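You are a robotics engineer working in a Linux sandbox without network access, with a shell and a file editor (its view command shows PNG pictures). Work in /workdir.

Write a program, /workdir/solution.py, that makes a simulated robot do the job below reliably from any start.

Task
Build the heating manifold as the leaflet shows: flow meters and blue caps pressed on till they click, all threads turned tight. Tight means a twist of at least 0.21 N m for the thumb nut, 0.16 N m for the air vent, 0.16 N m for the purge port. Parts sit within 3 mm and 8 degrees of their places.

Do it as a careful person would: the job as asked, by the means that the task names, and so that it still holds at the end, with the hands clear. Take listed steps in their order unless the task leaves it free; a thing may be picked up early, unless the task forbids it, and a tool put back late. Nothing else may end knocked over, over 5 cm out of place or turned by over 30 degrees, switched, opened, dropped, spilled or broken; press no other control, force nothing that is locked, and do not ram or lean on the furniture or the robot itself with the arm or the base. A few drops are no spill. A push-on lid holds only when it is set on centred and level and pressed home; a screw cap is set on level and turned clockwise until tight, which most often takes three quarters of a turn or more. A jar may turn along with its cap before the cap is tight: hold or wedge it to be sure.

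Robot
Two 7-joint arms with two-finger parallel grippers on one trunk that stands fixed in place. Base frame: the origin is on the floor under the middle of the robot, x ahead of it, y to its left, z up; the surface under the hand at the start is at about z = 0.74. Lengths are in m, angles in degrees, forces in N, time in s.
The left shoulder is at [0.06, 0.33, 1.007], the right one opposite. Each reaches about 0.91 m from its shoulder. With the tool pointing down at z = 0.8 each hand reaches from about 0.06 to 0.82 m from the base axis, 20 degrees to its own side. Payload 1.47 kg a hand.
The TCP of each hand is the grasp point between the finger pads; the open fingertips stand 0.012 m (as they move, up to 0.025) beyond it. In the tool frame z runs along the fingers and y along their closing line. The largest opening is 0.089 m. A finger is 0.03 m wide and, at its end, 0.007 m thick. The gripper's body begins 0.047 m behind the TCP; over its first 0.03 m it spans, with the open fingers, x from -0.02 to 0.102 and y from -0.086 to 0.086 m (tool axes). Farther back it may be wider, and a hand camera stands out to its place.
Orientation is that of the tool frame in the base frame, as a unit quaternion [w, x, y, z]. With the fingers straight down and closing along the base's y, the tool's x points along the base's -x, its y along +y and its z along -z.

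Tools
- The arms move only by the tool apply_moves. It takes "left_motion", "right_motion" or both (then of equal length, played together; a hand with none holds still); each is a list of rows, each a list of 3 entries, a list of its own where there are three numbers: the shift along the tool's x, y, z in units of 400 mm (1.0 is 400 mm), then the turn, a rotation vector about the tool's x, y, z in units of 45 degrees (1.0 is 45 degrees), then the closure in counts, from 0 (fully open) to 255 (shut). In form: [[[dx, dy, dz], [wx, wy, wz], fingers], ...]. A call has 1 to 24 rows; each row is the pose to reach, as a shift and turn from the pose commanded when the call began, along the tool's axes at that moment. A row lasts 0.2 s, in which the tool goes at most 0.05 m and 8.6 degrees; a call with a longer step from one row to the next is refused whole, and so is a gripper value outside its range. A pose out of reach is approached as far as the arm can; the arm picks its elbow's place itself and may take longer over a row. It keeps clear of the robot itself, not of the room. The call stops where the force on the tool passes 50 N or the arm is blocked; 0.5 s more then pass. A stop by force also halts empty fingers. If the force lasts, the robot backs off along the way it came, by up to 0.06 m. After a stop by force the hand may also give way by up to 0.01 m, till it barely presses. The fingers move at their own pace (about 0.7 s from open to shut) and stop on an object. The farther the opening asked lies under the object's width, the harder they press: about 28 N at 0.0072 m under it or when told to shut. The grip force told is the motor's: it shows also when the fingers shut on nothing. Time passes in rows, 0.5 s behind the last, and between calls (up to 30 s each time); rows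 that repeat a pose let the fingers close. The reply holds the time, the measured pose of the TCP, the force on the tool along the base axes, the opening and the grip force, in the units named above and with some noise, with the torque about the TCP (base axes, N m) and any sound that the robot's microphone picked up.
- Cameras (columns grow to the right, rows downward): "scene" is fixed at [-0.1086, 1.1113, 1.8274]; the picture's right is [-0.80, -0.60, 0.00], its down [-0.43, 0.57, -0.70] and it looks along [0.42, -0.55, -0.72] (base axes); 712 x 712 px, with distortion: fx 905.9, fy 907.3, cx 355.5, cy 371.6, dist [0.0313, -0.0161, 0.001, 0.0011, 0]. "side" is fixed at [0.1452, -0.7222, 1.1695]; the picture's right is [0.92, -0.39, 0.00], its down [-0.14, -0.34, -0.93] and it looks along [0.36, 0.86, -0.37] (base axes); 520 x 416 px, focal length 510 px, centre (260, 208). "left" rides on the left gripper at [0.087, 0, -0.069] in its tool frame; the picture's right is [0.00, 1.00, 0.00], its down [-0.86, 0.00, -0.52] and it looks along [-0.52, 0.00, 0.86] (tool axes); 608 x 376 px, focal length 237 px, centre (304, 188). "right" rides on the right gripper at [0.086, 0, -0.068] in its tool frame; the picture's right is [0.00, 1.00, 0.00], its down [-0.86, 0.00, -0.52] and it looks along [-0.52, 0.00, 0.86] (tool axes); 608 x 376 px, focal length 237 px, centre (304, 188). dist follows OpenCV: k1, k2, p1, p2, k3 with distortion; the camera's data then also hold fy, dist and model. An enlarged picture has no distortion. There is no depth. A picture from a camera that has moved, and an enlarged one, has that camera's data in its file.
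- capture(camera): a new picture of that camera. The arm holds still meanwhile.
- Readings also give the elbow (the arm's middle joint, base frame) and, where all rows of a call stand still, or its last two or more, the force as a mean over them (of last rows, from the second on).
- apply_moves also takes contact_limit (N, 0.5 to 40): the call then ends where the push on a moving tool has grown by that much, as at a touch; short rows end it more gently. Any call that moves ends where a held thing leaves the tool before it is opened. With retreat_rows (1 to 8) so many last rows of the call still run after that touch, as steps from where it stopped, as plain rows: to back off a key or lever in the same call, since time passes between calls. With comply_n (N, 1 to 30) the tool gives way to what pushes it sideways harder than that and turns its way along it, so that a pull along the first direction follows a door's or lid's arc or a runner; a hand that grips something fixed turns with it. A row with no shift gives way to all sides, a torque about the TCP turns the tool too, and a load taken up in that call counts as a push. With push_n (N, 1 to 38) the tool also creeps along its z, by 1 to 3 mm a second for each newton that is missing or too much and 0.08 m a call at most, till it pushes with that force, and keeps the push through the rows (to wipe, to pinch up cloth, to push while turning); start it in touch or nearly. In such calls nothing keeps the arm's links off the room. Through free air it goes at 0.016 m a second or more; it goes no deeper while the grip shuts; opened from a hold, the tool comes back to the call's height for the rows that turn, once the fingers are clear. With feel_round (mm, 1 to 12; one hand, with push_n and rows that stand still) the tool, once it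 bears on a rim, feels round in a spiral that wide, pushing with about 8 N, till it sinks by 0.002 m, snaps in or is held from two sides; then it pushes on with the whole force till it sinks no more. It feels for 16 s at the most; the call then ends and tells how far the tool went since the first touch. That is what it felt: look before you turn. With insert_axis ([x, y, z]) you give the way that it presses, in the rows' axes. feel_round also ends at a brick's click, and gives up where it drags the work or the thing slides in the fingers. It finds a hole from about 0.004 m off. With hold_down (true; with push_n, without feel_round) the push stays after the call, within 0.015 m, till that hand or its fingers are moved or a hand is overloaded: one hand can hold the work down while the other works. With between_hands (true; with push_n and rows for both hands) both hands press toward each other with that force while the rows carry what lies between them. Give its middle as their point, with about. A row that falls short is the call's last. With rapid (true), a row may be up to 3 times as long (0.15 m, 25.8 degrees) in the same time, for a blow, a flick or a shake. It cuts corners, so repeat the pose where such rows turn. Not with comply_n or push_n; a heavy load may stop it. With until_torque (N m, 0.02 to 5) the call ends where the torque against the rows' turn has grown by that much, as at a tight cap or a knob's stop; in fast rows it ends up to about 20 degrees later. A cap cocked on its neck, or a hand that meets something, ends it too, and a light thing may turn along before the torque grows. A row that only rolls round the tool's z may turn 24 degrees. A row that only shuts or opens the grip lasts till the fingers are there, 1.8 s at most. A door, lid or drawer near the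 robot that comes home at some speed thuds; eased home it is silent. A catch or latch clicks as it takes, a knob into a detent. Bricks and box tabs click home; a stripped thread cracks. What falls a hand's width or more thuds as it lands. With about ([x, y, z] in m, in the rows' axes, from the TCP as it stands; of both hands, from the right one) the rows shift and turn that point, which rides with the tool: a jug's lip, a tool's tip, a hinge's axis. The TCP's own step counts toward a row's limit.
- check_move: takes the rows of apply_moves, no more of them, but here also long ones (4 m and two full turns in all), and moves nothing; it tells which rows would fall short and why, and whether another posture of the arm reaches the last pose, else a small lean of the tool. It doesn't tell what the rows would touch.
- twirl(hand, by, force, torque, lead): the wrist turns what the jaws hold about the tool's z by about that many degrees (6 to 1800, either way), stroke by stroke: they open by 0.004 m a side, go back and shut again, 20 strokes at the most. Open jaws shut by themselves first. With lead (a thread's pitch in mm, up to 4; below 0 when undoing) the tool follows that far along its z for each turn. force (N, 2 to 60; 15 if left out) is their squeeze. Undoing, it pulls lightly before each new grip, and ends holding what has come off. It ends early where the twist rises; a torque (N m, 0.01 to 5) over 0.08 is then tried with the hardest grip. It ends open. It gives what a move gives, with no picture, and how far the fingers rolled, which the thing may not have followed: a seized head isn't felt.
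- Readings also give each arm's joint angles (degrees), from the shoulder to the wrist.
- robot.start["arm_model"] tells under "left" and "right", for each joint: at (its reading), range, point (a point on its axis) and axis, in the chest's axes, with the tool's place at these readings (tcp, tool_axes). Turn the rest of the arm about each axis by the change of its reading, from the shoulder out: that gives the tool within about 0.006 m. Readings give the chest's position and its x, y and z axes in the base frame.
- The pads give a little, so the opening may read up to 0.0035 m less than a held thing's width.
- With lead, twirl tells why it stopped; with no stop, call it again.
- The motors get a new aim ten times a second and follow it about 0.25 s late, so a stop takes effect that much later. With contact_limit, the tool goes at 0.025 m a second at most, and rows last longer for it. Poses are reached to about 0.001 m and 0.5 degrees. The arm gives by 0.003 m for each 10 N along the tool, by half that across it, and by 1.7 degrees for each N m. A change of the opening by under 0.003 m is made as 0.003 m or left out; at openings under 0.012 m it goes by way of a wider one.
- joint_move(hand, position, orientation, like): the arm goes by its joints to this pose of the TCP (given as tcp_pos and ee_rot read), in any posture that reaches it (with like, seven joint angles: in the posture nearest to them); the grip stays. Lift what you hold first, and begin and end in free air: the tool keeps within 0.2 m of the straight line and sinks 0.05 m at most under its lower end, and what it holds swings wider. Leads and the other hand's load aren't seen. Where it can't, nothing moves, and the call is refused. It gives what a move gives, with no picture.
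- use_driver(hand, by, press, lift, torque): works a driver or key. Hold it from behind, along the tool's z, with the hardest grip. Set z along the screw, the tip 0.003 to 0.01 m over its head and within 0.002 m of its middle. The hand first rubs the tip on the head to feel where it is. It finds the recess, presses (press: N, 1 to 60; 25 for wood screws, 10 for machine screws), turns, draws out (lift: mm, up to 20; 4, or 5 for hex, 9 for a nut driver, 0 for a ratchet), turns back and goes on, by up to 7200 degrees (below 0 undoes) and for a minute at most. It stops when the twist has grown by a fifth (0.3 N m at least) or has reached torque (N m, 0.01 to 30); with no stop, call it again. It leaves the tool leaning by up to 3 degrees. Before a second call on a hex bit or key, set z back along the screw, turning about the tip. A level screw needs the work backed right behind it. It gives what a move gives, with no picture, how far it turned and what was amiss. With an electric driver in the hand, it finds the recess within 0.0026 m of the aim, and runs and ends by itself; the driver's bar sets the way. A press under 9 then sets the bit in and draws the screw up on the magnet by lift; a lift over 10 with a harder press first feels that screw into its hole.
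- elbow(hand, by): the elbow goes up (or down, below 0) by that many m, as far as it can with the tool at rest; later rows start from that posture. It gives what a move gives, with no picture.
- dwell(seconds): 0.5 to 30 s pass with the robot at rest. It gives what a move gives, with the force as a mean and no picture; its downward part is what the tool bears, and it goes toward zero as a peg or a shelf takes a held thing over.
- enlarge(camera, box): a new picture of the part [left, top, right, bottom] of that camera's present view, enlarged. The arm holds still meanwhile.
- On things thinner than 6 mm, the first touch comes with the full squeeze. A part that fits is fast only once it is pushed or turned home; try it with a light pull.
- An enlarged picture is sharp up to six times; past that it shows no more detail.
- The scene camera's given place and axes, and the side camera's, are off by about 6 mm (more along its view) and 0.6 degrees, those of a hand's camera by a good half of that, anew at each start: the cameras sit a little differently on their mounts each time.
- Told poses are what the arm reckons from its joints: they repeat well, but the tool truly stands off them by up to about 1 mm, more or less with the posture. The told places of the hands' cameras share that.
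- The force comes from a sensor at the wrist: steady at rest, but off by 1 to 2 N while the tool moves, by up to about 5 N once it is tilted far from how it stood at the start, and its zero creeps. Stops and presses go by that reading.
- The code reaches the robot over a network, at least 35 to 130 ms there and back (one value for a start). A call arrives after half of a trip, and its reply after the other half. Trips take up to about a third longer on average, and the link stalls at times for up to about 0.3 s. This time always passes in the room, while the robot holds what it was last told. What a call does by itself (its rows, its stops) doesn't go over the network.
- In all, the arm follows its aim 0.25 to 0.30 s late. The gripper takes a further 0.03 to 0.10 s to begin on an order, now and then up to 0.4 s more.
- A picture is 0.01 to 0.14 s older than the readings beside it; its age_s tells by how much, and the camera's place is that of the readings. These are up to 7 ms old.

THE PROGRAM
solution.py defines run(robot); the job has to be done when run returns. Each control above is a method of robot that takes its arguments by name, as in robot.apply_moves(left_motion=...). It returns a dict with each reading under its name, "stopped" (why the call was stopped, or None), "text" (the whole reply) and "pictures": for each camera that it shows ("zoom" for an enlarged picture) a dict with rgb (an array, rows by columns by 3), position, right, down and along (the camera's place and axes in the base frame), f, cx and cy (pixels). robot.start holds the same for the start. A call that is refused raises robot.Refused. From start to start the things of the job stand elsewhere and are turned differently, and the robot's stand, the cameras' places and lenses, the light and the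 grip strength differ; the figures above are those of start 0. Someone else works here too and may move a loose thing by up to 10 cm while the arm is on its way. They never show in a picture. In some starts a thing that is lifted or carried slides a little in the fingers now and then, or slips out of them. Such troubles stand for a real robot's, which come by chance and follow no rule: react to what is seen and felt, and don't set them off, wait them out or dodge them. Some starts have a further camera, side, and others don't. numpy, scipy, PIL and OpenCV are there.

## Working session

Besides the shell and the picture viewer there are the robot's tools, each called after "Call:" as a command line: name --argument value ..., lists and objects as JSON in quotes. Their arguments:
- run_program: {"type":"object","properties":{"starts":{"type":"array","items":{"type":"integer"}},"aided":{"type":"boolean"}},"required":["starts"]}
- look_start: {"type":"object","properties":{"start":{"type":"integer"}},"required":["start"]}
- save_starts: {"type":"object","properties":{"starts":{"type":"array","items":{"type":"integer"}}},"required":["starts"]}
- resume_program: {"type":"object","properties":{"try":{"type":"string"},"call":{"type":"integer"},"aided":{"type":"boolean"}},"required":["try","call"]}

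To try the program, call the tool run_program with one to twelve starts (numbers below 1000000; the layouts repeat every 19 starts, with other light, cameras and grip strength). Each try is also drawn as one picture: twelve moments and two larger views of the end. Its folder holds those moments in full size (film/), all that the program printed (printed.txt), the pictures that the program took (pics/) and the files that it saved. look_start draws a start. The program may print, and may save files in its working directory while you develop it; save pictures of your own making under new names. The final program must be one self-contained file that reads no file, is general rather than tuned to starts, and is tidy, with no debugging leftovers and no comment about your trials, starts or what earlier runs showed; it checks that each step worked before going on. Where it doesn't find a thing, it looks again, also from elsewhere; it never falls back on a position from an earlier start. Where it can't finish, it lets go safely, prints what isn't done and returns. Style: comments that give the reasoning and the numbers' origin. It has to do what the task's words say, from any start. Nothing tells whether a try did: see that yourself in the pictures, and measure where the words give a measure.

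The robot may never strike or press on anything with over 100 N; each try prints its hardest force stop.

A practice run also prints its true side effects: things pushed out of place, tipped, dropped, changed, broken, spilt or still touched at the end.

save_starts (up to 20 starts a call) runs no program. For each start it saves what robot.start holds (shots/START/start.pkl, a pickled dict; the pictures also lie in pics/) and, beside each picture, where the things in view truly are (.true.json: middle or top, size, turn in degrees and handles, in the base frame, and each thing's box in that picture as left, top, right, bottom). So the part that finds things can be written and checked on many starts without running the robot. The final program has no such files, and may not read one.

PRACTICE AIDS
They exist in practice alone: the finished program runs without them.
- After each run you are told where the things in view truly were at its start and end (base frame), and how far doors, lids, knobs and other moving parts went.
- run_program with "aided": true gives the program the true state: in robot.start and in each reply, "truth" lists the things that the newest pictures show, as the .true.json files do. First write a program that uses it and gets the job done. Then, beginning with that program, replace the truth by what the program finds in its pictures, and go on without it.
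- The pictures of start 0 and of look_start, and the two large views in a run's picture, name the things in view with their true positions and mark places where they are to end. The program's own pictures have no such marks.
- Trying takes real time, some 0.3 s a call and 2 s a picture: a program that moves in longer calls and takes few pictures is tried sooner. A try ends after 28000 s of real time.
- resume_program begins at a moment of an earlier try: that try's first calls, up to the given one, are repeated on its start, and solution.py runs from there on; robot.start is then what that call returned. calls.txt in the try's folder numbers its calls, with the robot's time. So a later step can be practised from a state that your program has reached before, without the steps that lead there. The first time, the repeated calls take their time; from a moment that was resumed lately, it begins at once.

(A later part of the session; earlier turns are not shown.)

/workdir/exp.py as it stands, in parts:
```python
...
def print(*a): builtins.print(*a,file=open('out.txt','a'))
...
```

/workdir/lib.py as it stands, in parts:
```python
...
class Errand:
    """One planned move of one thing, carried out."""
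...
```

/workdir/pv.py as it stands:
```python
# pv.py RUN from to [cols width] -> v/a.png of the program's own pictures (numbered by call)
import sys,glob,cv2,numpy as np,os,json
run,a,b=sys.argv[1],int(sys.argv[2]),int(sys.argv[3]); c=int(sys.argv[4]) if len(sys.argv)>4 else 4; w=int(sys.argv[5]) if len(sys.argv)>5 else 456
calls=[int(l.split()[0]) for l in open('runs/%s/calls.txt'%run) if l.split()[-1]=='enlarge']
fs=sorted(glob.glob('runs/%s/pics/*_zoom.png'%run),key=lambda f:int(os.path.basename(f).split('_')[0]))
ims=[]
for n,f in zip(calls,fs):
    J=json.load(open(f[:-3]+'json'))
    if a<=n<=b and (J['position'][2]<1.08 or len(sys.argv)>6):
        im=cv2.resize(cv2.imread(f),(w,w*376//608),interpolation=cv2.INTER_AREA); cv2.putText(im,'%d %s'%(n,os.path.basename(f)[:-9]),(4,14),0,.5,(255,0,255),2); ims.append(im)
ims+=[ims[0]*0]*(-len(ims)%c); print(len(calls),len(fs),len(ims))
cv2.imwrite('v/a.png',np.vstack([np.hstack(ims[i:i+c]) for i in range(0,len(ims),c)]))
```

```bash
cd /workdir && cat src/d_hand.py; sed -n 1,400p src/b_shapes.py | grep -n -A14 -E '^(PURGE|VENT|METER|INSERT|NUT|RING|CAP) *='
```

```text
# --------------------------------------------------------------------- hands

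FULL_OPENING = 88.9
SHOULDERS = {'left': (60, 330, 267), 'right': (60, -330, 267)}
PARKS = {'left': (280, 620, 300), 'right': (280, -420, 300)}        # where a hand waits while the other works


def skin(xs, ys, zs, spacing):
    """Points on a box's faces."""
    axes = [np.linspace(low, high, int(np.ceil((high - low) / spacing)) + 1) for low, high in (xs, ys, zs)]
    points = np.stack(np.meshgrid(*axes), -1).reshape(-1, 3)
    return points[((points == points.min(0)) | (points == points.max(0))).any(1)]


FINGER_SKIN = np.vstack([solid.corners for solid in FINGER.solids[:3]] + [
    skin((-11, 11), (0, 7), (-4, 0), 4), skin((-15.4, 15.4), (0, 7), (-40, -4), 4),
    skin((-7.4, 7.4), (7, 14), (-37, -12), 4), skin((-18, 18), (0, 24), (-52, -37), 6),
    skin((-18, 18), (0, 38), (-60, -52), 8), skin((-18, 18), (0, 48), (-85, -60), 10)])
# The gripper's body (its first 30 mm from the task text), a box on its back, the camera with its
# bracket, and the wrist: 3 to 6 mm oversize.
PALM_SKIN = np.vstack([skin((-22, 22), (-58, 58), (-75, -44), 8), skin((-33, 33), (-58, 58), (-100, -75), 10),
                       skin((-44, 44), (-58, 58), (-160, -100), 15), skin((-63, -33), (-30, 30), (-124, -74), 10),
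                       skin((80, 116), (-22, 22), (-104, -57), 9), skin((44, 100), (-12, 12), (-150, -85), 12),
                       skin((-55, 55), (-55, 55), (-320, -160), 28)])


@cache
def hand_skin(opening):
    """Points on the hand's surface, in the tool frame."""
    return np.vstack([carry(finger.pose, FINGER_SKIN) for finger in fingers(np.eye(4), opening)] + [PALM_SKIN])


class Hand:
    """One arm with its gripper and camera."""

    def __init__(self, robot, side):
        self.robot, self.side, self.reply = robot, side, robot.start
        self.sign, self.other = (1, 'right') if side == 'left' else (-1, 'left')
        self.shoulder, self.park = np.array(SHOULDERS[side]), tool_pose(PARKS[side], 180)
        self.asked = self.opening           # the opening that the rows ask for
        self.load, self.in_hand = None, None        # the thing held, and its pose in the tool frame
        self.spoilt = []                    # poses at which something went wrong
        self.heard = ''
        self.table_tint = None
        told = robot.start['pictures'][side]
        self.size, self.focal = np.array(np.shape(told['rgb'])[1::-1]), told['f']
        axes = Rotation.from_matrix(np.transpose([told['right'], told['down'], told['along']]))
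        self.mount = inv(self.pose) @ pose(np.array(told['position']) * 1000 - TABLE, axes.as_matrix())

    def read(self, name):
        return np.array(self.reply[f'{self.side}_{name}'])

    @property
    def pose(self):
        w, x, y, z = self.read('ee_rot')
        return pose(self.read('tcp_pos') * 1000 - TABLE, Rotation.from_quat([x, y, z, w]).as_matrix())

    @property
    def at(self):
        return self.pose[:3, 3]

    @property
    def parked(self):
        return norm(self.at - self.park[:3, 3]) < 30

    @property
    def opening(self):
        return float(self.read('opening')) * 1000

    def call(self, control, **arguments):
        """Works a control; returns why it stopped early, if it did."""
        try:
            self.reply = getattr(self.robot, control)(**arguments)
        except self.robot.Refused as refusal:
            raise Trouble(f'the {self.side} arm refused a move: {refusal}') from None
        self.heard += str(self.reply.get('heard') or '')
        if self.load:
            self.load.pose = self.pose @ self.in_hand
            if self.opening < 3 and not self.asked:
                name, self.load = self.load.kind.name, None
                raise Trouble(f'the {name} slipped out of the {self.side} hand')
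        return self.reply.get('stopped')

    def zoom(self, centre, times):
        """A new picture of the part round a pixel, enlarged."""
        half = self.size / 2 / times
        centre = np.clip(centre, half, self.size - half)
        reply = self.robot.enlarge(camera=self.side, box=[int(edge) for edge in (*centre - half, *centre + half)])
        return View(reply['pictures']['zoom'], self)

    def close_up(self, points, most=3):
        """A new picture that just takes in these points."""
        local = carry(inv(self.pose @ self.mount), points)
        pixels = np.clip(local[:, :2] / np.maximum(local[:, 2:], 1) * self.focal + self.size / 2, 0, self.size)
        times = np.clip((self.size / (np.ptp(pixels, axis=0) + 40)).min(), 1.05, most)
        return self.zoom((pixels.min(0) + pixels.max(0)) / 2, times)

    def posture(self, tools):
        """How the arm stands at these poses with its elbow up: the shoulder's distance from the
        wrist (649 at most) and the angles of the last three joints.

        From the arm's model: upper arm 298, forearm 351 at 12.7 degrees to its own roll axis,
        then 76 across to the last axis and 247 along it to the TCP.
        """
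        def unit(vectors):
            return vectors / (norm(vectors, axis=-1, keepdims=True) + 1e-9)

        along = tools[..., :3, 2]
        flange = tools[..., :3, 3] - 247 * along - self.shoulder
        across = unit(flange * (1, 1, 0))
        for _ in range(4):
            wrist = flange - 76 * across
            stretch, outward = norm(wrist, axis=-1, keepdims=True), unit(wrist * (1, 1, 0))
            slope = (np.arcsin(wrist[..., 2:] / stretch) - np.radians(12.7)
                     - np.arccos(np.clip((351 ** 2 + stretch ** 2 - 298 ** 2) / (702 * stretch), -1, 1)))
            forearm = outward * np.cos(slope) + UP * np.sin(slope)
            across = unit(forearm - along * np.vecdot(forearm, along)[..., None])
        roll = np.arccos(np.clip(np.vecdot(unit(np.cross(forearm, along)), np.cross(UP, outward)), -1, 1))
        bend = np.arccos(np.clip(np.vecdot(forearm, along), -1, 1))
        wind = np.arctan2(np.vecdot(across, tools[..., :3, 1]), np.vecdot(across, tools[..., :3, 0]))
        return stretch[..., 0], *np.degrees([roll, bend, wind])

    def strain(self, tools):
        """How awkward these poses are: about 1 is noticeable, infinite is out of reach."""
        stretch, roll, bend, wind = self.posture(tools)
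        lean = np.degrees(np.arccos(np.clip(-tools[..., 2, 2], -1, 1)))
        # The TCP and the wrist must keep away from the other arm, which stands between its shoulder and its park.
        ends = np.array([tools[..., :2, 3], tools[..., :2, 3] - 247 * tools[..., :2, 2]])
        from_shoulder = norm(ends - SHOULDERS[self.other][:2], axis=-1).min(0)
        from_park = (self.sign * (ends[..., 1] - PARKS[self.other][1])).min(0)
        cost = sum(np.maximum(excess, 0) ** 2 for excess in (
            (stretch - 590) / 30, (190 - stretch) / 40, (roll - 60) / 30, (22 - bend) / 8, abs(wind) / 110, lean / 50,
            (330 - from_shoulder) / 40))
        for spoilt in self.spoilt:      # within 30 mm and 26 degrees
            gap = inv(spoilt) @ tools
            cost = cost + 4 * ((norm(gap[..., :3, 3], axis=-1) < 30) & (np.linalg.trace(gap[..., :3, :3]) > 2.8))
        possible = (stretch < 644) & (abs(wind) < 155) & (lean < 62) & (from_shoulder > 220) & (from_park > 250)
        return np.where(possible, cost, np.inf)

    def path(self, start, goal, bow=0):
        """Poses from start to goal in steps that a row may take (32 of 50 mm, 8.2 of 8.6 degrees).

        The hand turns the way round on which its last joint does not run out.
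        In its middle the way is bent away from the shoulder by bow.
        """
        (lean0, yaw0), (lean1, yaw1) = lean_and_yaw(start), lean_and_yaw(goal)
        way, by = goal[:3, 3] - start[:3, 3], wrap(yaw1 - yaw0)
        about = wrap(heading(goal[:3, 3] - self.shoulder) - heading(start[:3, 3] - self.shoulder))
        if abs(by) > 10 or abs(about) > 10:
            wound = self.posture(start)[3]
            joint = self.sign * self.read('joint angles')[6]
            by += 360 * round((self.posture(goal)[3] - joint - wrap(wound - joint) + about - by) / 360)
        outward = (start[:3, 3] + way / 2 - self.shoulder) * (1, 1, 0)
        count = int(max((norm(way) + np.pi * abs(bow)) / 32, (abs(by) + norm(lean1 - lean0)) / 8.2)) + 1
        return [shift(*(start[:3, 3] + way * part + outward / norm(outward) * bow * np.sin(np.pi * part)))
                @ turn(*(lean0 + (lean1 - lean0) * part)) @ tool_pose((0, 0, 0), yaw0 + by * part)
                for part in np.arange(1, count + 1) / count]

    def rows(self, start, poses):
        closure = 255 * (1 - self.asked / FULL_OPENING)
        steps = [inv(start) @ goal for goal in poses]
        return {f'{self.side}_motion': [[(step[:3, 3] / 400).tolist(), (rotation_vector(step) / 45).tolist(),
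                                         float(np.clip(closure, 0, 255))] for step in steps]}

    def follow(self, poses, **options):
        """Runs through the poses and settles; returns why it stopped early, if it did.

        Rows count from the commanded pose, but are worked out from the measured one,
        so that each call also takes out the error that the last one left.
        """
        start, poses = self.pose, list(poses) + [poses[-1]]
        while poses:
            now, poses = poses[:20], poses[20:]
            stopped = self.call('apply_moves', **self.rows(start, now), **options)
            if stopped:
                return stopped
            start = now[-1]
        return None

    def move(self, goal, **options):
        return self.follow(self.path(self.pose, goal), **options)

    def grip(self, opening):
        self.asked = float(np.clip(opening, 0, FULL_OPENING))
        self.follow([self.pose])

    def force(self):
        """The force on the tool at rest."""
        if f'{self.side}_mean force' not in self.reply:
            self.call('dwell', seconds=0.5)
        return self.read('mean force')

    def nudge(self, step, rolls=(), about=(0, 0, 0)):
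        """Moves the commanded pose by a small step, rolls to and fro about an upright axis, and rests."""
        poses = [shift(*step + about) @ turn(z=roll) @ shift(*-np.array(about)) @ self.pose
                 for roll in (*rolls, 0, 0, 0)]
        return self.call('apply_moves', **self.rows(self.pose, poses))

    def raise_elbow(self):
        """Brings the elbow back over the line from shoulder to hand; it drifts off as the arm works."""
        outward = np.cross(UP, self.at - self.shoulder)
        if abs((self.read('elbow') * 1000 - TABLE - self.shoulder) @ outward) > 110 * norm(outward):
            self.call('elbow', hand=self.side, by=0.2)
165:NUT = Kind('thumb nut', [rod('brass', 9, 0, 4), rod('brass', 14.7, 4, 14), hole(4.5, 14), hole(5, 0)],
166-           2, rests=(0, 90, 180))
167:METER = Kind('flow meter', [lathe('brass', (5, 0), (6, 1), (6, 12)), rod('brass', 11.8, 12, 20, sides=6),
168-                            rod('steel', 7.5, 20, 55), rod('black', 7.5, 55, 58)], 3, rests=(94, 0, 180))
169:RING = Kind('lock ring', [rod('red', 12.7, 0, 12), rod('unsure', 8.2, -0.1, 12.1)], 3, rests=(0, 90))
170:INSERT = Kind('valve insert', [lathe('brass', (5, 0), (6, 1), (6, 12)), lathe('brass', (9.4, 12), (9.4, 22), (8.4, 23)),
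171-                               rod('steel', 2.5, 23, 28)], 3, rests=(0, 90, 74, 140))
172:CAP = Kind('valve cap', [lathe('blue', (15, 0), (15, 29), (13, 31)), hole(11, 0)], 3, rests=(0, 90, 180))
173:PURGE = Kind('purge port', [rod('brass', 5.6, 0, 10), rod('steel', 9, 10, 19), rod('steel', 15, 19, 33, sides=6),
174-                            rod('black', 13, 33, 48)], rests=(90, 0, 180))
175:VENT = Kind('air vent', [rod('brass', 5.7, 0, 10), rod('brass', 11, 10, 16, sides=6),
176-                         lathe('brass', (12, 16), (15, 19), (15, 54), (13, 56)), rod('red', 5, 56, 64)],
177-            rests=(90, 0))
178-MOUNT = Kind('arm mount', [rod('unsure', 75, 0, 380)])
179-BARS = (SUPPLY, RETURN)
180-LARGE = (PLATE, LEAFLET, *BARS, BLOCK)
181-KINDS = (*LARGE, STRAP, VENT, METER, PURGE, CAP, NUT, RING, INSERT)
182-
183-
184-def tongue(half_width, ys, zs, radius):
185-    """A plate with rounded corners, as the fingers are made of."""
186-    arc = np.linspace(0, np.pi / 2, 5)
187-    return Solid('black', [(side * (half_width - radius + radius * np.cos(a)), y, z)
188-                           for a in arc for side in (-1, 1) for y in ys
189-                           for z in (zs[1] - radius + radius * np.sin(a), zs[0] + radius - radius * np.sin(a))])
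```

```bash
cd /workdir && for f in runs/043_start*/out.txt runs/048_*/out.txt; do echo == $(dirname $f | sed 's/.*start//'); grep -E '^[0-9]+ (bear|down|twirl) (port|vent)' $f | grep -B2 -E 'twirl' | grep -v '^--' | sed 's/the twist at the wrist rose to the torque asked for/T/' | grep -v ' T$' | cut -c1-170 | sed -E 's/^[0-9]+ //; s/1[1-4]\.[0-9]\/-?0\.[0-9] //g'; done
```

```text
== 100
== 101
bear port 10.0/-0.1 8.5/-0.1 | 7.20 [-0.7  0.1 -7.2] [-0.3 -0.1  0. ] 
down port 7.20 [-0.2  0.2 -0. ] 27.00
twirl port 2.00 900.00 None
bear vent 9.6/0.0 8.4/0.3 7.9/2.0 | 5.31 [ 0.4  0.2 -5.3] [ 1.5  1.5 -0.2] 
down vent 5.31 [ 0.3 -2.1  0.2] 30.00
twirl vent 2.21 900.00 None
== 102
bear port 10.9/0.1 9.5/-0.1 | 7.22 [-0.7  0.9 -7.2] [-0.1 -0.2  0. ] 
down port 7.22 [-0.2 -0.  -0. ] 26.90
twirl port 7.22 900.00 None
bear vent 9.9/-0.4 8.5/-0.2 | 6.48 [ 0.3 -0.4 -6.5] [ 0.2 -0.2  0.2] 
down vent 6.48 [ 0.2  0.  -0.2] 30.00
twirl vent 3.08 900.00 None
== 103
bear port 10.0/0.4 8.3/0.3 7.8/2.3 7.5/5.3 | 4.81 [-0.6  0.5 -4.8] [-1.9 -1.9  0.8] 
down port 4.81 [-0.7  2.6 -0.9] 26.80
twirl port 1.31 900.00 None
bear vent 10.7/-0.2 9.5/0.2 7.9/0.1 | 6.68 [ 0.3 -0.2 -6.7] [ 0.2  1.  -0.1] 
down vent 6.68 [-0.3 -0.9  0.1] 30.00
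twirl vent 2.08 900.00 None
== 104
bear port 8.7/-0.0 | 7.46 [-0.1 -0.7 -7.5] [-0.1  0.4  0.1] 
down port 7.46 [-0.2 -0.4 -0.1] 26.70
twirl port 3.86 900.00 None
bear vent 10.9/-0.3 9.5/-0.1 8.9/1.3 | 6.32 [ 1.   0.1 -6.3] [ 2.5 -0.5 -0.2] 
down vent 6.32 [ 2.6 -0.1  0.2] 29.90
twirl vent 2.72 900.00 None
== 105
bear port 10.8/0.1 9.2/0.1 7.6/0.1 | 6.00 [ 0.2  0.2 -6. ] [-0.5 -0.2  0.5] 
down port 6.00 [-0.5 -0.2 -0.5] 26.90
twirl port 3.30 900.00 None
bear vent 10.8/0.1 9.8/0.2 8.8/0.7 | 5.70 [ 0.1 -0.2 -5.7] [ 1.2  2.  -0.2] 
down vent 5.70 [ 0.1 -2.3  0.2] 29.90
twirl vent 2.50 900.00 None
== 106
bear port 9.4/0.1 8.4/-0.0 | 7.18 [-0.4 -0.1 -7.2] [-0.7 -0.8 -0.6] 
down port 7.18 [-0.5  1.   0.6] 26.50
twirl port 3.78 900.00 None
bear vent 9.9/-0.1 7.9/0.0 | 6.68 [ 0.3 -0.2 -6.7] [ 0.5 -0.1  0.1] 
down vent 6.68 [ 0.2  0.5 -0.1] 29.60
twirl vent 1.08 900.00 None
== 107
bear port 9.8/-0.0 8.1/0.0 | 6.66 [-0.3 -0.1 -6.7] [-0.2  0.3 -0.1] 
down port 6.66 [-0.2 -0.2  0.1] 26.90
twirl port 2.66 900.00 None
bear vent 9.8/-0.1 8.3/-0.1 | 6.79 [ 0.6 -0.4 -6.8] [0.1 0.1 0.1] 
down vent 6.79 [ 0.  -0.1 -0.1] 29.70
twirl vent 3.09 900.00 None
== 108
bear port 10.1/-0.4 8.4/-0.3 | 6.93 [ 0.2  0.2 -6.9] [ 0.4 -0.1  0.3] 
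down port 6.93 [ 0.4 -0.  -0.3] 26.90
twirl port 1.23 900.00 None
bear vent 9.4/0.1 8.2/0.3 | 6.23 [-0.3 -0.4 -6.2] [ 0.3  0.7 -0.2] 
down vent 6.23 [-0.1 -0.8  0.2] 29.70
twirl vent 1.63 900.00 None
== 109
bear port 10.9/-0.1 9.3/-0.0 8.2/-0.1 | 6.17 [-0.2 -0.1 -6.2] [-0.4 -0.1  0. ] 
down port 6.17 [-0.4  0.2 -0. ] 26.90
twirl port 2.97 900.00 None
bear vent 9.3/0.1 7.9/0.4 7.5/1.7 | 5.20 [ 0.8  0.2 -5.2] [ 1.8 -0.4 -0.7] 
down vent 5.20 [0.6 1.7 0.7] 29.60
twirl vent 2.00 900.00 None
== 110
bear port 10.6/-0.0 9.0/-0.1 | 7.49 [-0.   0.3 -7.5] [ 0.1 -0.1  0.1] 
down port 7.49 [ 0.1  0.  -0.1] 26.40
twirl port 4.69 900.00 None
bear vent 10.8/0.0 9.6/0.2 8.0/0.0 | 6.59 [ 0.   0.6 -6.6] [-0.2 -0.9 -0.1] 
down vent 6.59 [-0.   0.9  0.1] 29.10
twirl vent 1.29 900.00 None
== 111
bear port 10.1/-0.1 8.4/-0.2 | 6.99 [-0.1 -0.1 -7. ] [0.1 0.6 0.2] 
down port 6.99 [-0.2 -0.6 -0.2] 26.70
twirl port 2.09 900.00 None
bear vent 10.7/0.2 9.3/0.0 7.6/-0.1 | 6.05 [ 0.3  0.3 -6.1] [0.1 0.4 0.1] 
down vent 6.05 [-0.1 -0.4 -0.1] 30.00
twirl vent 2.95 900.00 None
== 100
bear port 9.7/-0.1 8.6/0.1 | 7.10 [-0.2  0.1 -7.1] [-0.  -0.1 -0.1] 
down port 7.10 [0.  0.1 0.1] 26.90
twirl port 2.30 900.00 None
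bear vent 10.7/0.1 9.3/0.1 8.5/1.1 | 6.26 [ 0.6  0.2 -6.3] [ 1.8 -0.2 -0.4] 
down vent 6.26 [0.7 1.6 0.4] 30.10
twirl vent 3.96 900.00 None
== 3056
bear port 9.7/0.1 8.0/0.2 | 6.56 [ 0.7 -0.4 -6.6] [ 0.   0.2 -0.1] 
down port 6.56 [-0.1 -0.2  0.1] 26.80
twirl port 2.16 900.00 None
bear vent 10.2/0.4 9.0/0.8 | 6.84 [ 1.2 -0.2 -6.8] [ 2.4 -0.1 -0.2] 
down vent 6.84 [1.6 1.8 0.1] 29.90
twirl vent 4.04 900.00 None
```

```bash
cd /workdir && python3 pv.py 050_start121 0 2000 3 500 all; ls runs/050_start121 runs/050_start121/pics; cat runs/050_start121/solution.py; cut -c1-700 runs/050_start121/printed.txt; for n in 112 113 114 115 116 117 118 119 120 121 122 123; do awk '/twirl/{printf "%.0f ", $2-p} {p=$2} END{print ""}' runs/049_start$n/calls.txt; done
```

```text
120 6 6
runs/050_start121:
calls.txt
film
film.png
pics
printed.txt
solution.py

runs/050_start121/pics:
800_zoom.json
800_zoom.png
801_scene.json
801_scene.png
802_zoom.json
802_zoom.png
803_side.json
803_side.png
804_zoom.json
804_zoom.png
807_zoom.json
807_zoom.png
808_scene.json
808_scene.png
809_zoom.json
809_zoom.png
810_side.json
810_side.png
811_zoom.json
811_zoom.png
import numpy as np, json
def run(robot):
    print(robot.start['text'][:1500])
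    def look():
        r=robot.enlarge(camera='right',box=[202,150,406,276])
        for cam in ('scene','side'):
            try: c=robot.capture(camera=cam)['pictures'][cam]
            except robot.Refused: continue
            d=np.array([.451,.153,.815])-c['position']; u=c['f']*d@c['right']/(d@c['along'])+c['cx']; v=c['f']*d@c['down']/(d@c['along'])+c['cy']
            robot.enlarge(camera=cam,box=[int(u-40),int(v-40),int(u+40),int(v+40)])
    look()
    r=robot.dwell(seconds=.5); print(r['right_mean force'],r['right_torque'],r['right_tcp_pos'])
    r=robot.twirl(hand='right',by=900,force=15,torque=0.248,lead=1.0); print(r['text'][:1800])
    look()
time: 1538.3
left_tcp_pos: [0.2813, 0.6202, 1.0401]
left_ee_rot: [0.0, 1.0, -0.001, -0.003]
left_contact_force: [0.6, 0.7, 1.2]
left_mean force: [0.6, 0.74, 1.12]
left_torque: [-0.13, 0.09, -0.01]
left_opening: 0.0435
left_grasp_force: 0.1
left_joint angles: [-56.9, -22.0, 3.6, 126.6, 1.2, 75.6, -53.9]
left_elbow: [0.029, 0.2771, 1.298]
right_tcp_pos: [0.4509, 0.1528, 0.8569]
right_ee_rot: [0.001, 0.883, 0.47, 0.0]
right_contact_force: [0.0, -1.7, -1.4]
right_mean force: [0.08, -1.31, -0.67]
right_torque: [0.13, 0.0, -0.01]
right_opening: 0.0267
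right_grasp_force: 28.0
right_joint angles: [-107.6, -38.8, 151.6, 85.3, 19.8, 60.9, -16.4]
right_elbow: [0.1501, -0.128, 1.2061]
right joints allow a turn about the tool's z of: [210.0, -160.0]
chest position: [0.0, -0.0001, 1.007]
chest axes: [[1.0, 0.0, 0.0], [0.0, 1.0, 0.0], [0.0, 0.0, 1.0]]
[-0.27, -2.16, -1.99] [0.11, 0.01, -0.01] [0.4509, 0.1528, 0.8569]
time: 1591.7
left_tcp_pos: [0.2813, 0.6203, 1.0401]
left_ee_rot: [0.0, 1.0, -0.001, -0.003]
left_contact_force: [0.5, 0.5, 0.4]
left_mean force: [0.43, 0.44, 0.42]
left_torque: [-0.09, 0.07, -0.01]
left_opening: 0.0435
left_grasp_force: 0.1
left_joint angles: [-56.9, -22.0, 3.6, 126.6, 1.2, 75.6, -53.9]
left_elbow: [0.029, 0.2771, 1.298]
right_tcp_pos: [0.4509, 0.1535, 0.8539]
right_ee_rot: [0.003, -0.466, 0.885, 0.002]
right_contact_force: [0.2, -1.4, 1.4]
right_mean force: [0.09, -1.46, 1.53]
right_torque: [0.23, 0.05, -0.02]
right_opening: 0.0409
right_grasp_force: 0.0
right_joint angles: [-82.6, -67.8, 100.5, 82.0, 66.7, 83.1, 143.3]
right_elbow: [0.0762, -0.051, 1.1091]
chest position: [0.0, -0.0001, 1.007]
chest axes: [[1.0, 0.0, 0.0], [0.0, 1.0, 0.0], [0.0, 0.0, 1.0]]
fingers rolled: 900.0
strokes: 6
53 62 37 60 61 36 61 47 62 48 
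52 61 45 51 59 43 60 46 52 48 
61 63 37 61 62 36 53 57 52 65 
61 62 36 62 62 38 52 54 62 50 
64 63 36 62 63 37 62 38 63 46 
60 60 36 52 59 43 52 46 62 48 
53 62 35 53 62 56 60 48 51 46 
51 60 44 52 61 44 52 56 54 55 
64 63 37 62 53 68 20 53 56 64 49 
62 63 37 61 62 36 20 
62 63 37 63 64 37 61 46 62 47 
62 61 36 53 61 45 51 54 52 57 
```

```bash
cd /workdir && cat > solution.py <<'E'
import numpy as np
def run(robot):
    for i in range(8):
        r=robot.apply_moves(right_motion=[[[0,0,1.2/400],[0,0,0],255]]*4)
        print('height %.1f'%(r['right_tcp_pos'][2]*1000-740-110.8), r['right_mean force'], r['right_opening'], r.get('heard'))
        if r['right_mean force'][2]>4: break
    for by in (170,170,500,900):
        r=robot.twirl(hand='right',by=by,force=15,torque=0.248,lead=1.0)
        print('height %.1f'%(r['right_tcp_pos'][2]*1000-740-110.8), r['fingers rolled'], r['stopped'], r['right_mean force'], r['time'])
        robot.enlarge(camera='right',box=[202,150,406,276])
        if r['stopped']: break
E
```

```text
(no output)
```

Call:
resume_program --try "049_start121" --call 745

```text
start 121: the program ran to its end; ended at 1660 s after 11 calls; force stops 0; side effects: none; picture: runs/051_start121/film.png
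truly, at the start (base frame, m): back plate middle [0.414, 0.234, 0.777], turned -94.0 degrees; supply bar middle [0.401, 0.473, 0.764], turned 0.0 degrees; return bar middle [0.426, 0.002, 0.764], turned -1.0 degrees; clamp strap middle [0.251, 0.351, 0.745], turned -170.0 degrees; clamp strap middle [0.228, 0.188, 0.745], turned -179.0 degrees; lock ring middle [0.276, 0.666, 0.746], turned 150.0 degrees; valve insert middle [0.376, -0.162, 0.754], turned -113.0 degrees; lock ring middle [0.67, 0.481, 0.746], turned 179.0 degrees; valve insert middle [0.281, 0.136, 0.754], turned 137.0 degrees; lock ring middle [0.551, 0.558, 0.746], turned 47.0 degrees; valve insert middle [0.574, 0.154, 0.754], turned 37.0 degrees; thumb nut middle [0.551, 0.243, 0.747], turned 167.0 degrees; thumb nut middle [0.579, 0.327, 0.747], turned -43.0 degrees; flow meter middle [0.337, 0.42, 0.749], turned 146.0 degrees; valve cap middle [0.38, -0.258, 0.756], turned -84.0 degrees; flow meter middle [0.474, 0.674, 0.749], turned 130.0 degrees
truly, at the end (base frame, m): back plate middle [0.414, 0.234, 0.777], turned -94.0 degrees; supply bar middle [0.364, 0.247, 0.778], turned -94.0 degrees; return bar middle [0.464, 0.24, 0.778], turned -94.0 degrees; clamp strap middle [0.405, 0.112, 0.793], turned -94.0 degrees; clamp strap middle [0.423, 0.357, 0.793], turned -94.0 degrees; lock ring middle [0.376, 0.317, 0.816], turned 87.0 degrees; lock ring middle [0.371, 0.218, 0.816], turned 39.0 degrees; lock ring middle [0.374, 0.267, 0.816], turned -34.0 degrees; thumb nut middle [0.422, 0.356, 0.805], turned 167.0 degrees; thumb nut middle [0.405, 0.112, 0.805], turned -79.0 degrees; flow meter middle [0.374, 0.267, 0.819], turned 56.0 degrees; valve cap middle [0.458, 0.261, 0.809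], turned -47.0 degrees; flow meter middle [0.377, 0.317, 0.819], turned -5.0 degrees; valve cap middle [0.462, 0.311, 0.809], turned 37.0 degrees; flow meter middle [0.37, 0.217, 0.819], turned 101.0 degrees; valve cap middle [0.455, 0.211, 0.809], turned 62.0 degrees
height 6.1 [-2.47, -3.94, 0.77] 0.0267 None
height 6.1 [-3.12, -4.62, 2.35] 0.0267 None
height 6.1 [-4.19, -5.9, 5.2] 0.0267 None
height 2.4 170.0 None [-0.58, -1.51, 1.73] 1550.9
height 1.7 170.0 None [-0.22, -1.2, 1.14] 1574.3
height 0.1 500.0 None [-0.03, -1.35, 1.66] 1612.0
height -2.2 559.0 the twist at the wrist rose to the torque asked for [0.32, -1.03, 1.56] 1660.2
```

```bash
cd /workdir && cat > solution.py <<'E'
import numpy as np
from scipy.spatial.transform import Rotation as R
def run(robot):
    r=robot.start; f0=np.array([0.1,-.1,-1.0])
    def show(t): print(t,'height %.1f'%(r['right_tcp_pos'][2]*1000-740-110.8), np.round(np.array(r['right_tcp_pos'][:2])*1000,1), r['right_mean force'], r.get('heard'))
    stuck=0
    for i in range(14):
        push=np.array(r['right_mean force'])-f0; w,x,y,z=r['right_ee_rot']; M=R.from_quat([x,y,z,w]).as_matrix()
        side=np.clip(.3*push*(1,1,0),-1,1)
        if push[2]<2.5:
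            s=M.T@(side-(0,0,1.5))/400
            r=robot.apply_moves(right_motion=[[s.tolist(),[0,0,0],255]]*3); show('step')
        else:
            s=M.T@side/400
            r=robot.apply_moves(right_motion=[[s.tolist(),[0,0,8*a/45],255] for a in (.5,1,1,.5,0,-.5,-1,-1,-.5,0,0,0)]); show('twist'); stuck+=1
            if stuck>4: break
    for by in (170,170,500,900):
        r=robot.twirl(hand='right',by=by,force=15,torque=0.248,lead=1.0)
        show('twirl %.0f %s'%(r['fingers rolled'], r['stopped']))
        if r['stopped']: break
E
```

```text
(no output)
```

Call:
resume_program --try "049_start121" --call 745

```text
start 121: the program ran to its end; ended at 1671 s after 10 calls; force stops 0; side effects: none; picture: runs/052_start121/film.png
truly, at the start (base frame, m): back plate middle [0.414, 0.234, 0.777], turned -94.0 degrees; supply bar middle [0.401, 0.473, 0.764], turned 0.0 degrees; return bar middle [0.426, 0.002, 0.764], turned -1.0 degrees; clamp strap middle [0.251, 0.351, 0.745], turned -170.0 degrees; clamp strap middle [0.228, 0.188, 0.745], turned -179.0 degrees; lock ring middle [0.276, 0.666, 0.746], turned 150.0 degrees; valve insert middle [0.376, -0.162, 0.754], turned -113.0 degrees; lock ring middle [0.67, 0.481, 0.746], turned 179.0 degrees; valve insert middle [0.281, 0.136, 0.754], turned 137.0 degrees; lock ring middle [0.551, 0.558, 0.746], turned 47.0 degrees; valve insert middle [0.574, 0.154, 0.754], turned 37.0 degrees; thumb nut middle [0.551, 0.243, 0.747], turned 167.0 degrees; thumb nut middle [0.579, 0.327, 0.747], turned -43.0 degrees; flow meter middle [0.337, 0.42, 0.749], turned 146.0 degrees; valve cap middle [0.38, -0.258, 0.756], turned -84.0 degrees; flow meter middle [0.474, 0.674, 0.749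], turned 130.0 degrees
truly, at the end (base frame, m): back plate middle [0.414, 0.234, 0.777], turned -94.0 degrees; supply bar middle [0.364, 0.247, 0.778], turned -94.0 degrees; return bar middle [0.464, 0.24, 0.778], turned -94.0 degrees; clamp strap middle [0.405, 0.112, 0.793], turned -94.0 degrees; clamp strap middle [0.423, 0.356, 0.793], turned -94.0 degrees; lock ring middle [0.376, 0.317, 0.816], turned 87.0 degrees; lock ring middle [0.371, 0.218, 0.816], turned 39.0 degrees; lock ring middle [0.374, 0.267, 0.816], turned -34.0 degrees; thumb nut middle [0.422, 0.356, 0.805], turned 167.0 degrees; thumb nut middle [0.405, 0.112, 0.805], turned -79.0 degrees; flow meter middle [0.374, 0.267, 0.819], turned 56.0 degrees; valve cap middle [0.458, 0.261, 0.809], turned -47.0 degrees; flow meter middle [0.377, 0.317, 0.819], turned -5.0 degrees; valve cap middle [0.462, 0.311, 0.809], turned 37.0 degrees; flow meter middle [0.37, 0.217, 0.819], turned 101.0 degrees; valve cap middle [0.455, 0.211, 0.809], turned 62.0 degrees
step height 6.1 [450.9 152.8] [-1.3, -2.72, 1.95] None
twist height 5.9 [450.9 152.8] [-0.02, -0.5, 1.87] None
twist height 6.0 [450.8 152.4] [-0.45, -0.9, 1.7] None
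twist height 6.1 [450.2 151.7] [-2.91, -3.11, 4.41] None
twist height 6.1 [449.9 151.6] [0.19, -0.74, 4.27] None
twist height 6.4 [449.4 150.4] [-2.12, -2.68, 5.15] None
twirl 170 None height 4.8 [454.1 156. ] [-0.94, -0.97, 1.75] None
twirl 170 None height 5.5 [451.2 153.1] [-0.04, -1.28, 1.54] None
twirl 500 None height 5.1 [450.9 153. ] [-0.1, -1.54, 1.49] None
twirl 558 the twist at the wrist rose to the torque asked for height 3.2 [450.4 153.6] [-0.14, -1.3, 1.53] None
```

```bash
cd /workdir; cat > solution.py <<'E'
def run(robot):
    print(robot.start['text'][:2500])
    robot.enlarge(camera='right',box=[152,120,456,308])
E
```

```text
(no output)
```

Call:
resume_program --try "049_start121" --call 746

```text
start 121: the program ran to its end; ended at 1559 s after 1 calls; force stops 0; side effects: none; picture: runs/053_start121/film.png
truly, at the start (base frame, m): back plate middle [0.414, 0.234, 0.777], turned -94.0 degrees; supply bar middle [0.401, 0.473, 0.764], turned 0.0 degrees; return bar middle [0.426, 0.002, 0.764], turned -1.0 degrees; clamp strap middle [0.251, 0.351, 0.745], turned -170.0 degrees; clamp strap middle [0.228, 0.188, 0.745], turned -179.0 degrees; lock ring middle [0.276, 0.666, 0.746], turned 150.0 degrees; valve insert middle [0.376, -0.162, 0.754], turned -113.0 degrees; lock ring middle [0.67, 0.481, 0.746], turned 179.0 degrees; valve insert middle [0.281, 0.136, 0.754], turned 137.0 degrees; lock ring middle [0.551, 0.558, 0.746], turned 47.0 degrees; valve insert middle [0.574, 0.154, 0.754], turned 37.0 degrees; thumb nut middle [0.551, 0.243, 0.747], turned 167.0 degrees; thumb nut middle [0.579, 0.327, 0.747], turned -43.0 degrees; flow meter middle [0.337, 0.42, 0.749], turned 146.0 degrees; valve cap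 middle [0.38, -0.258, 0.756], turned -84.0 degrees; flow meter middle [0.474, 0.674, 0.749], turned 130.0 degrees
truly, at the end (base frame, m): back plate middle [0.414, 0.234, 0.777], turned -94.0 degrees; supply bar middle [0.364, 0.247, 0.778], turned -94.0 degrees; return bar middle [0.464, 0.24, 0.778], turned -94.0 degrees; clamp strap middle [0.405, 0.112, 0.793], turned -94.0 degrees; clamp strap middle [0.423, 0.356, 0.793], turned -94.0 degrees; lock ring middle [0.376, 0.317, 0.816], turned 87.0 degrees; lock ring middle [0.371, 0.218, 0.816], turned 39.0 degrees; lock ring middle [0.374, 0.267, 0.816], turned -34.0 degrees; thumb nut middle [0.422, 0.356, 0.805], turned 166.0 degrees; thumb nut middle [0.405, 0.112, 0.805], turned -78.0 degrees; flow meter middle [0.374, 0.267, 0.819], turned 56.0 degrees; valve cap middle [0.458, 0.261, 0.809], turned -47.0 degrees; flow meter middle [0.377, 0.317, 0.819], turned -5.0 degrees; valve cap middle [0.462, 0.311, 0.809], turned 37.0 degrees; flow meter middle [0.37, 0.217, 0.819], turned 101.0 degrees; valve cap middle [0.455, 0.211, 0.809], turned 62.0 degrees
time: 1558.7
left_tcp_pos: [0.2813, 0.6202, 1.0401]
left_ee_rot: [0.0, 1.0, -0.001, -0.003]
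left_contact_force: [0.6, 0.6, 0.8]
left_mean force: [0.58, 0.53, 0.89]
left_torque: [-0.11, 0.08, -0.02]
left_opening: 0.0435
left_grasp_force: 0.1
left_joint angles: [-56.9, -22.0, 3.6, 126.6, 1.2, 75.6, -53.9]
left_elbow: [0.029, 0.2771, 1.298]
right_tcp_pos: [0.4539, 0.1521, 0.8594]
right_ee_rot: [0.001, 0.922, 0.388, -0.003]
right_contact_force: [-0.1, -1.2, 1.3]
right_mean force: [0.0, -1.22, 1.38]
right_torque: [0.21, -0.01, -0.01]
right_opening: 0.0
right_grasp_force: 22.8
right_joint angles: [-97.0, -45.1, 134.4, 83.2, 33.6, 66.2, -13.6]
right_elbow: [0.1261, -0.103, 1.1881]
chest position: [0.0, -0.0001, 1.007]
chest axes: [[1.0, 0.0, 0.0], [0.0, 1.0, 0.0], [0.0, 0.0, 1.0]]
fingers rolled: 190.0
strokes: 2
stopped: the grip shut on nothing
```

```bash
cd /workdir; cat > solution.py <<'E'
import numpy as np
def run(robot):
    def show(t,r): print(t,'h %.1f'%(r['right_tcp_pos'][2]*1000-740-110.8), np.round(np.array(r['right_tcp_pos'][:2])*1000,1), r['right_mean force'], r['right_torque'][2], r.get('heard') or '', r['stopped'] or '')
    def go(dz,by=0,**k):
        n=max(int(np.ceil(abs(by)/15)),1)
        return robot.apply_moves(right_motion=[[[0,0,-dz/400*min((i+1)/n,1)],[0,0,by/45*min((i+1)/n,1)],255] for i in range(n+3)],**k)
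    total=0
    for by in (0,20,40,60,80):
        total+=by
        if by: show('turn %d'%total,go(0,by))
        show('  pull',go(2.5)); show('  back',go(-2.5-1.2*(by==0)))
E
```

```text
(no output)
```

Call:
resume_program --try "049_start121" --call 745

```text
start 121: the program ran to its end; ended at 1561 s after 14 calls; force stops 0; side effects: mf purge is still touched; picture: runs/054_start121/film.png
truly, at the start (base frame, m): back plate middle [0.414, 0.234, 0.777], turned -94.0 degrees; supply bar middle [0.401, 0.473, 0.764], turned 0.0 degrees; return bar middle [0.426, 0.002, 0.764], turned -1.0 degrees; clamp strap middle [0.251, 0.351, 0.745], turned -170.0 degrees; clamp strap middle [0.228, 0.188, 0.745], turned -179.0 degrees; lock ring middle [0.276, 0.666, 0.746], turned 150.0 degrees; valve insert middle [0.376, -0.162, 0.754], turned -113.0 degrees; lock ring middle [0.67, 0.481, 0.746], turned 179.0 degrees; valve insert middle [0.281, 0.136, 0.754], turned 137.0 degrees; lock ring middle [0.551, 0.558, 0.746], turned 47.0 degrees; valve insert middle [0.574, 0.154, 0.754], turned 37.0 degrees; thumb nut middle [0.551, 0.243, 0.747], turned 167.0 degrees; thumb nut middle [0.579, 0.327, 0.747], turned -43.0 degrees; flow meter middle [0.337, 0.42, 0.749], turned 146.0 degrees; valve cap middle [0.38, -0.258, 0.756], turned -84.0 degrees; flow meter middle [0.474, 0.674, 0.749], turned 130.0 degrees
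truly, at the end (base frame, m): back plate middle [0.414, 0.234, 0.777], turned -94.0 degrees; supply bar middle [0.365, 0.247, 0.778], turned -94.0 degrees; return bar middle [0.464, 0.24, 0.778], turned -94.0 degrees; clamp strap middle [0.405, 0.112, 0.793], turned -94.0 degrees; clamp strap middle [0.423, 0.356, 0.793], turned -94.0 degrees; lock ring middle [0.376, 0.317, 0.816], turned 87.0 degrees; lock ring middle [0.371, 0.218, 0.816], turned 39.0 degrees; lock ring middle [0.374, 0.267, 0.816], turned -34.0 degrees; thumb nut middle [0.422, 0.356, 0.805], turned 166.0 degrees; thumb nut middle [0.405, 0.112, 0.805], turned -79.0 degrees; flow meter middle [0.374, 0.267, 0.819], turned 56.0 degrees; valve cap middle [0.458, 0.261, 0.809], turned -47.0 degrees; flow meter middle [0.377, 0.317, 0.819], turned -5.0 degrees; valve cap middle [0.462, 0.311, 0.809], turned 37.0 degrees; flow meter middle [0.37, 0.217, 0.819], turned 101.0 degrees; valve cap middle [0.455, 0.211, 0.809], turned 62.0 degrees
  pull h 9.1 [451.3 153.6] [-0.67, -1.4, -0.32] -0.02  
  back h 8.6 [451.4 153.7] [-1.7, -2.5, 4.85] -0.01  
turn 20 h 6.2 [450.9 153. ] [-2.53, -3.3, 2.6] 0.0  
  pull h 6.2 [450.9 153. ] [0.36, -0.31, -2.89] -0.04  
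  back h 6.2 [450.9 153. ] [-3.43, -4.04, 0.18] -0.04  
turn 60 h 6.0 [450.8 153.2] [-0.55, -1.31, 0.47] -0.05  
  pull h 6.1 [450.8 153.2] [0.73, 0.02, -3.32] -0.05  
  back h 6.0 [450.8 153.2] [-0.76, -1.53, -0.1] -0.04  
turn 120 h 5.8 [450.9 153.4] [-0.51, -1.44, 1.09] -0.04  
  pull h 5.8 [450.9 153.3] [1.08, -0.08, -4.87] -0.03  
  back h 5.8 [450.9 153.4] [-1.17, -2.09, -0.77] -0.03  
turn 200 h 5.4 [451.3 153.4] [-0.1, -1.44, 0.9] -0.04  
  pull h 5.5 [451.3 153.4] [1.25, -0.17, -5.65] -0.04  
  back h 5.5 [451.3 153.4] [-0.69, -1.56, -2.83] -0.04
```

```bash
cd /workdir
cat build.py; ls dev; cat dev/restore.py 2>/dev/null | cut -c1-200 | head -30; cat dev/drop.py; cat sv.py; cat t56.py
```

```text
import sys,glob
s=''.join(open(f).read() for f in sorted(glob.glob('src/*.py')))
open('lib.py','w').write(s)
dev=[f for f in sys.argv[1:] if f!='lib']
if not dev: s=''.join(l for l in s.splitlines(True) if not l.rstrip().endswith('#DEV') and not l.lstrip().startswith('self.note('))
for f in dev: s+=open('dev/%s.py'%f).read()
if 'lib' not in sys.argv: open('solution.py','w').write(s)
bias.py
collect.py
drop.py
quant.py
restore.py
surv.py
trace.py
weak.py


_S={'things': [('wooden block', [[0.0002, 1.0, -0.0, 485.1141], [-1.0, 0.0002, 0.0, -140.7671], [0.0, 0.0, 1.0, -0.0], [0.0, 0.0, 0.0, 1.0]], False, None), ('wooden block', [[0.0019, -1.0, -0.0, 486.4
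def _survey(self):
    N={k.name:k for k in KINDS}; self.things=[Thing(N[t[0]],np.array(t[1])) for t in _S['things']]
    for t,(_,_,p,i) in zip(self.things,_S['things']): t.perched=p; t.host=None if i is None else self.things[i]
    for s in STEPS:
        for t in self.things:
            if t.kind is s.kind and t.host and t.host.kind is s.host and norm((t.pose-t.host.pose@s.seat)[:3,3])<4: t.step=s
    self.area=np.array(_S['area']); self.spots=list(np.array(_S['spots'])); self.walls=ConvexHull(self.spots).equations-[0,0,20]
    for h,(m,t) in zip(self.hands,_S['hands']): h.mount=np.array(m); h.table_tint=np.array(t)
    self.review()
Bench.survey=_survey


# ---- development: lets go of the load in mid-carry now and then
_RNG=[None]; _ARM=[None]; _DONE=Counter()
_P={NUT:.6,INSERT:.4,CAP:.4,RING:.2,METER:.15,VENT:.3,PURGE:.3,STRAP:.3,SUPPLY:.0,RETURN:.0}
_pick=Errand.pick_up
def _pick2(self):
    if _RNG[0] is None: _RNG[0]=np.random.default_rng(int(abs(self.bench.things[0].pose[:2,3]).sum()))
    _pick(self)
    _ARM[0]=_RNG[0].random() if _RNG[0].random()<_P[self.kind] and _DONE[self.kind]<1+(self.kind.count>1) and sum(_DONE.values())<9 else None
Errand.pick_up=_pick2
_follow=Hand.follow
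def _follow2(self,poses,**o):
    if _ARM[0] is None or not self.load: return _follow(self,poses,**o)
    k=max(int(_ARM[0]*(len(poses)-1)),1); _ARM[0]=None; _DONE[self.load.kind]+=1
    poses=list(poses)+[poses[-1]]*4
    if k>18:
        _follow(self,poses[:k-10]); poses=poses[k-10:]; k=10
    rows=self.rows(self.pose,poses[:k+2]+[poses[k+1]]*2); R=list(rows.values())[0]
    for r in R[k-1:k+2]: r[2]=255*(1-(self.opening+8)/FULL_OPENING)
    say('DROP',self.load.kind.name,k,len(poses)-4,(poses[k-1]@self.in_hand)[:3,3])
    self.call('apply_moves',**rows); self.grip(0); self.grip(0)
    say('  still held?',self.opening); return 'dropped'
Hand.follow=_follow2
# sv.py run n n n [run n n]  -> v/a.png  (negative n: no overlay)
from off import *
ims=[]
for a in sys.argv[1:]:
    if '_' in a: run=a; continue
    v,K,t,d=note(run,abs(int(a))); im=overlay(v,K if int(a)>0 else [])
    cv2.putText(im,'%s %s %s'%(run,a,d['tag']),(4,14),0,.45,(255,0,255),1); ims.append(im)
c=2 if len(ims)<7 else 3
ims+=[ims[0]*0]*(-len(ims)%c)
cv2.imwrite('v/a.png',np.vstack([np.hstack(ims[i:i+c]) for i in range(0,len(ims),c)]))
# regression of identify / sureness: old lib vs new on logged notes
import sys,re,pickle,glob,cv2,numpy as np,importlib
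def note(M,run,n,H):
    NAME={k.name:k for k in M.KINDS}
    d=pickle.load(open('runs/%s/n%03d.pkl'%(run,n),'rb')); d['rgb']=cv2.imdecode(d['jpg'],1)
    class FH: pass
    h=FH(); h.side=d['side']; h.mount,h.table_tint,_=d['hands'][d['side']=='right']; h.pose=d['tool']; h.opening=d['opening']
    v=M.View(d,h); K=[M.Thing(NAME[t[0]],t[1]) for t in d['things']]
    for t,(_,_,p,i) in zip(K,d['things']): t.perched=p; t.host=None if i is None else K[i]
    return v,K,(None if d['index'] is None else K[d['index']])
import lib,lib_old
for run in sys.argv[1:]:
    for line in open('runs/%s/out.txt'%run):
        m=re.match(r'\d+ examine (\w+) n(\d+) n(\d+)',line)
        if not m: continue
        out=[]
        for M in (lib_old,lib):
            (a,K,t),(b,_,_)=note(M,run,int(m[2]),0),note(M,run,int(m[3]),0)
            if t is None: break
            h=M.Thing(t.kind,M.shift(*t.middle[:2]+(18,-18))@t.kind.rests[0])
            s,g=M.identify([h],[a,b],[k for k in K if k is not t],45)
            out.append('%.2f d%.1f a%3.0f'%(s,np.linalg.norm(g.middle-t.middle),min(x:=M.angle_between(g.axis,t.axis),180-x if t.kind in(M.RING,M.STRAP) else 999)))
        if out: print(run,m[1],m[2],round(lib.angle_between(t.axis,lib.UP)),*out,sep=' | ',flush=True)
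```

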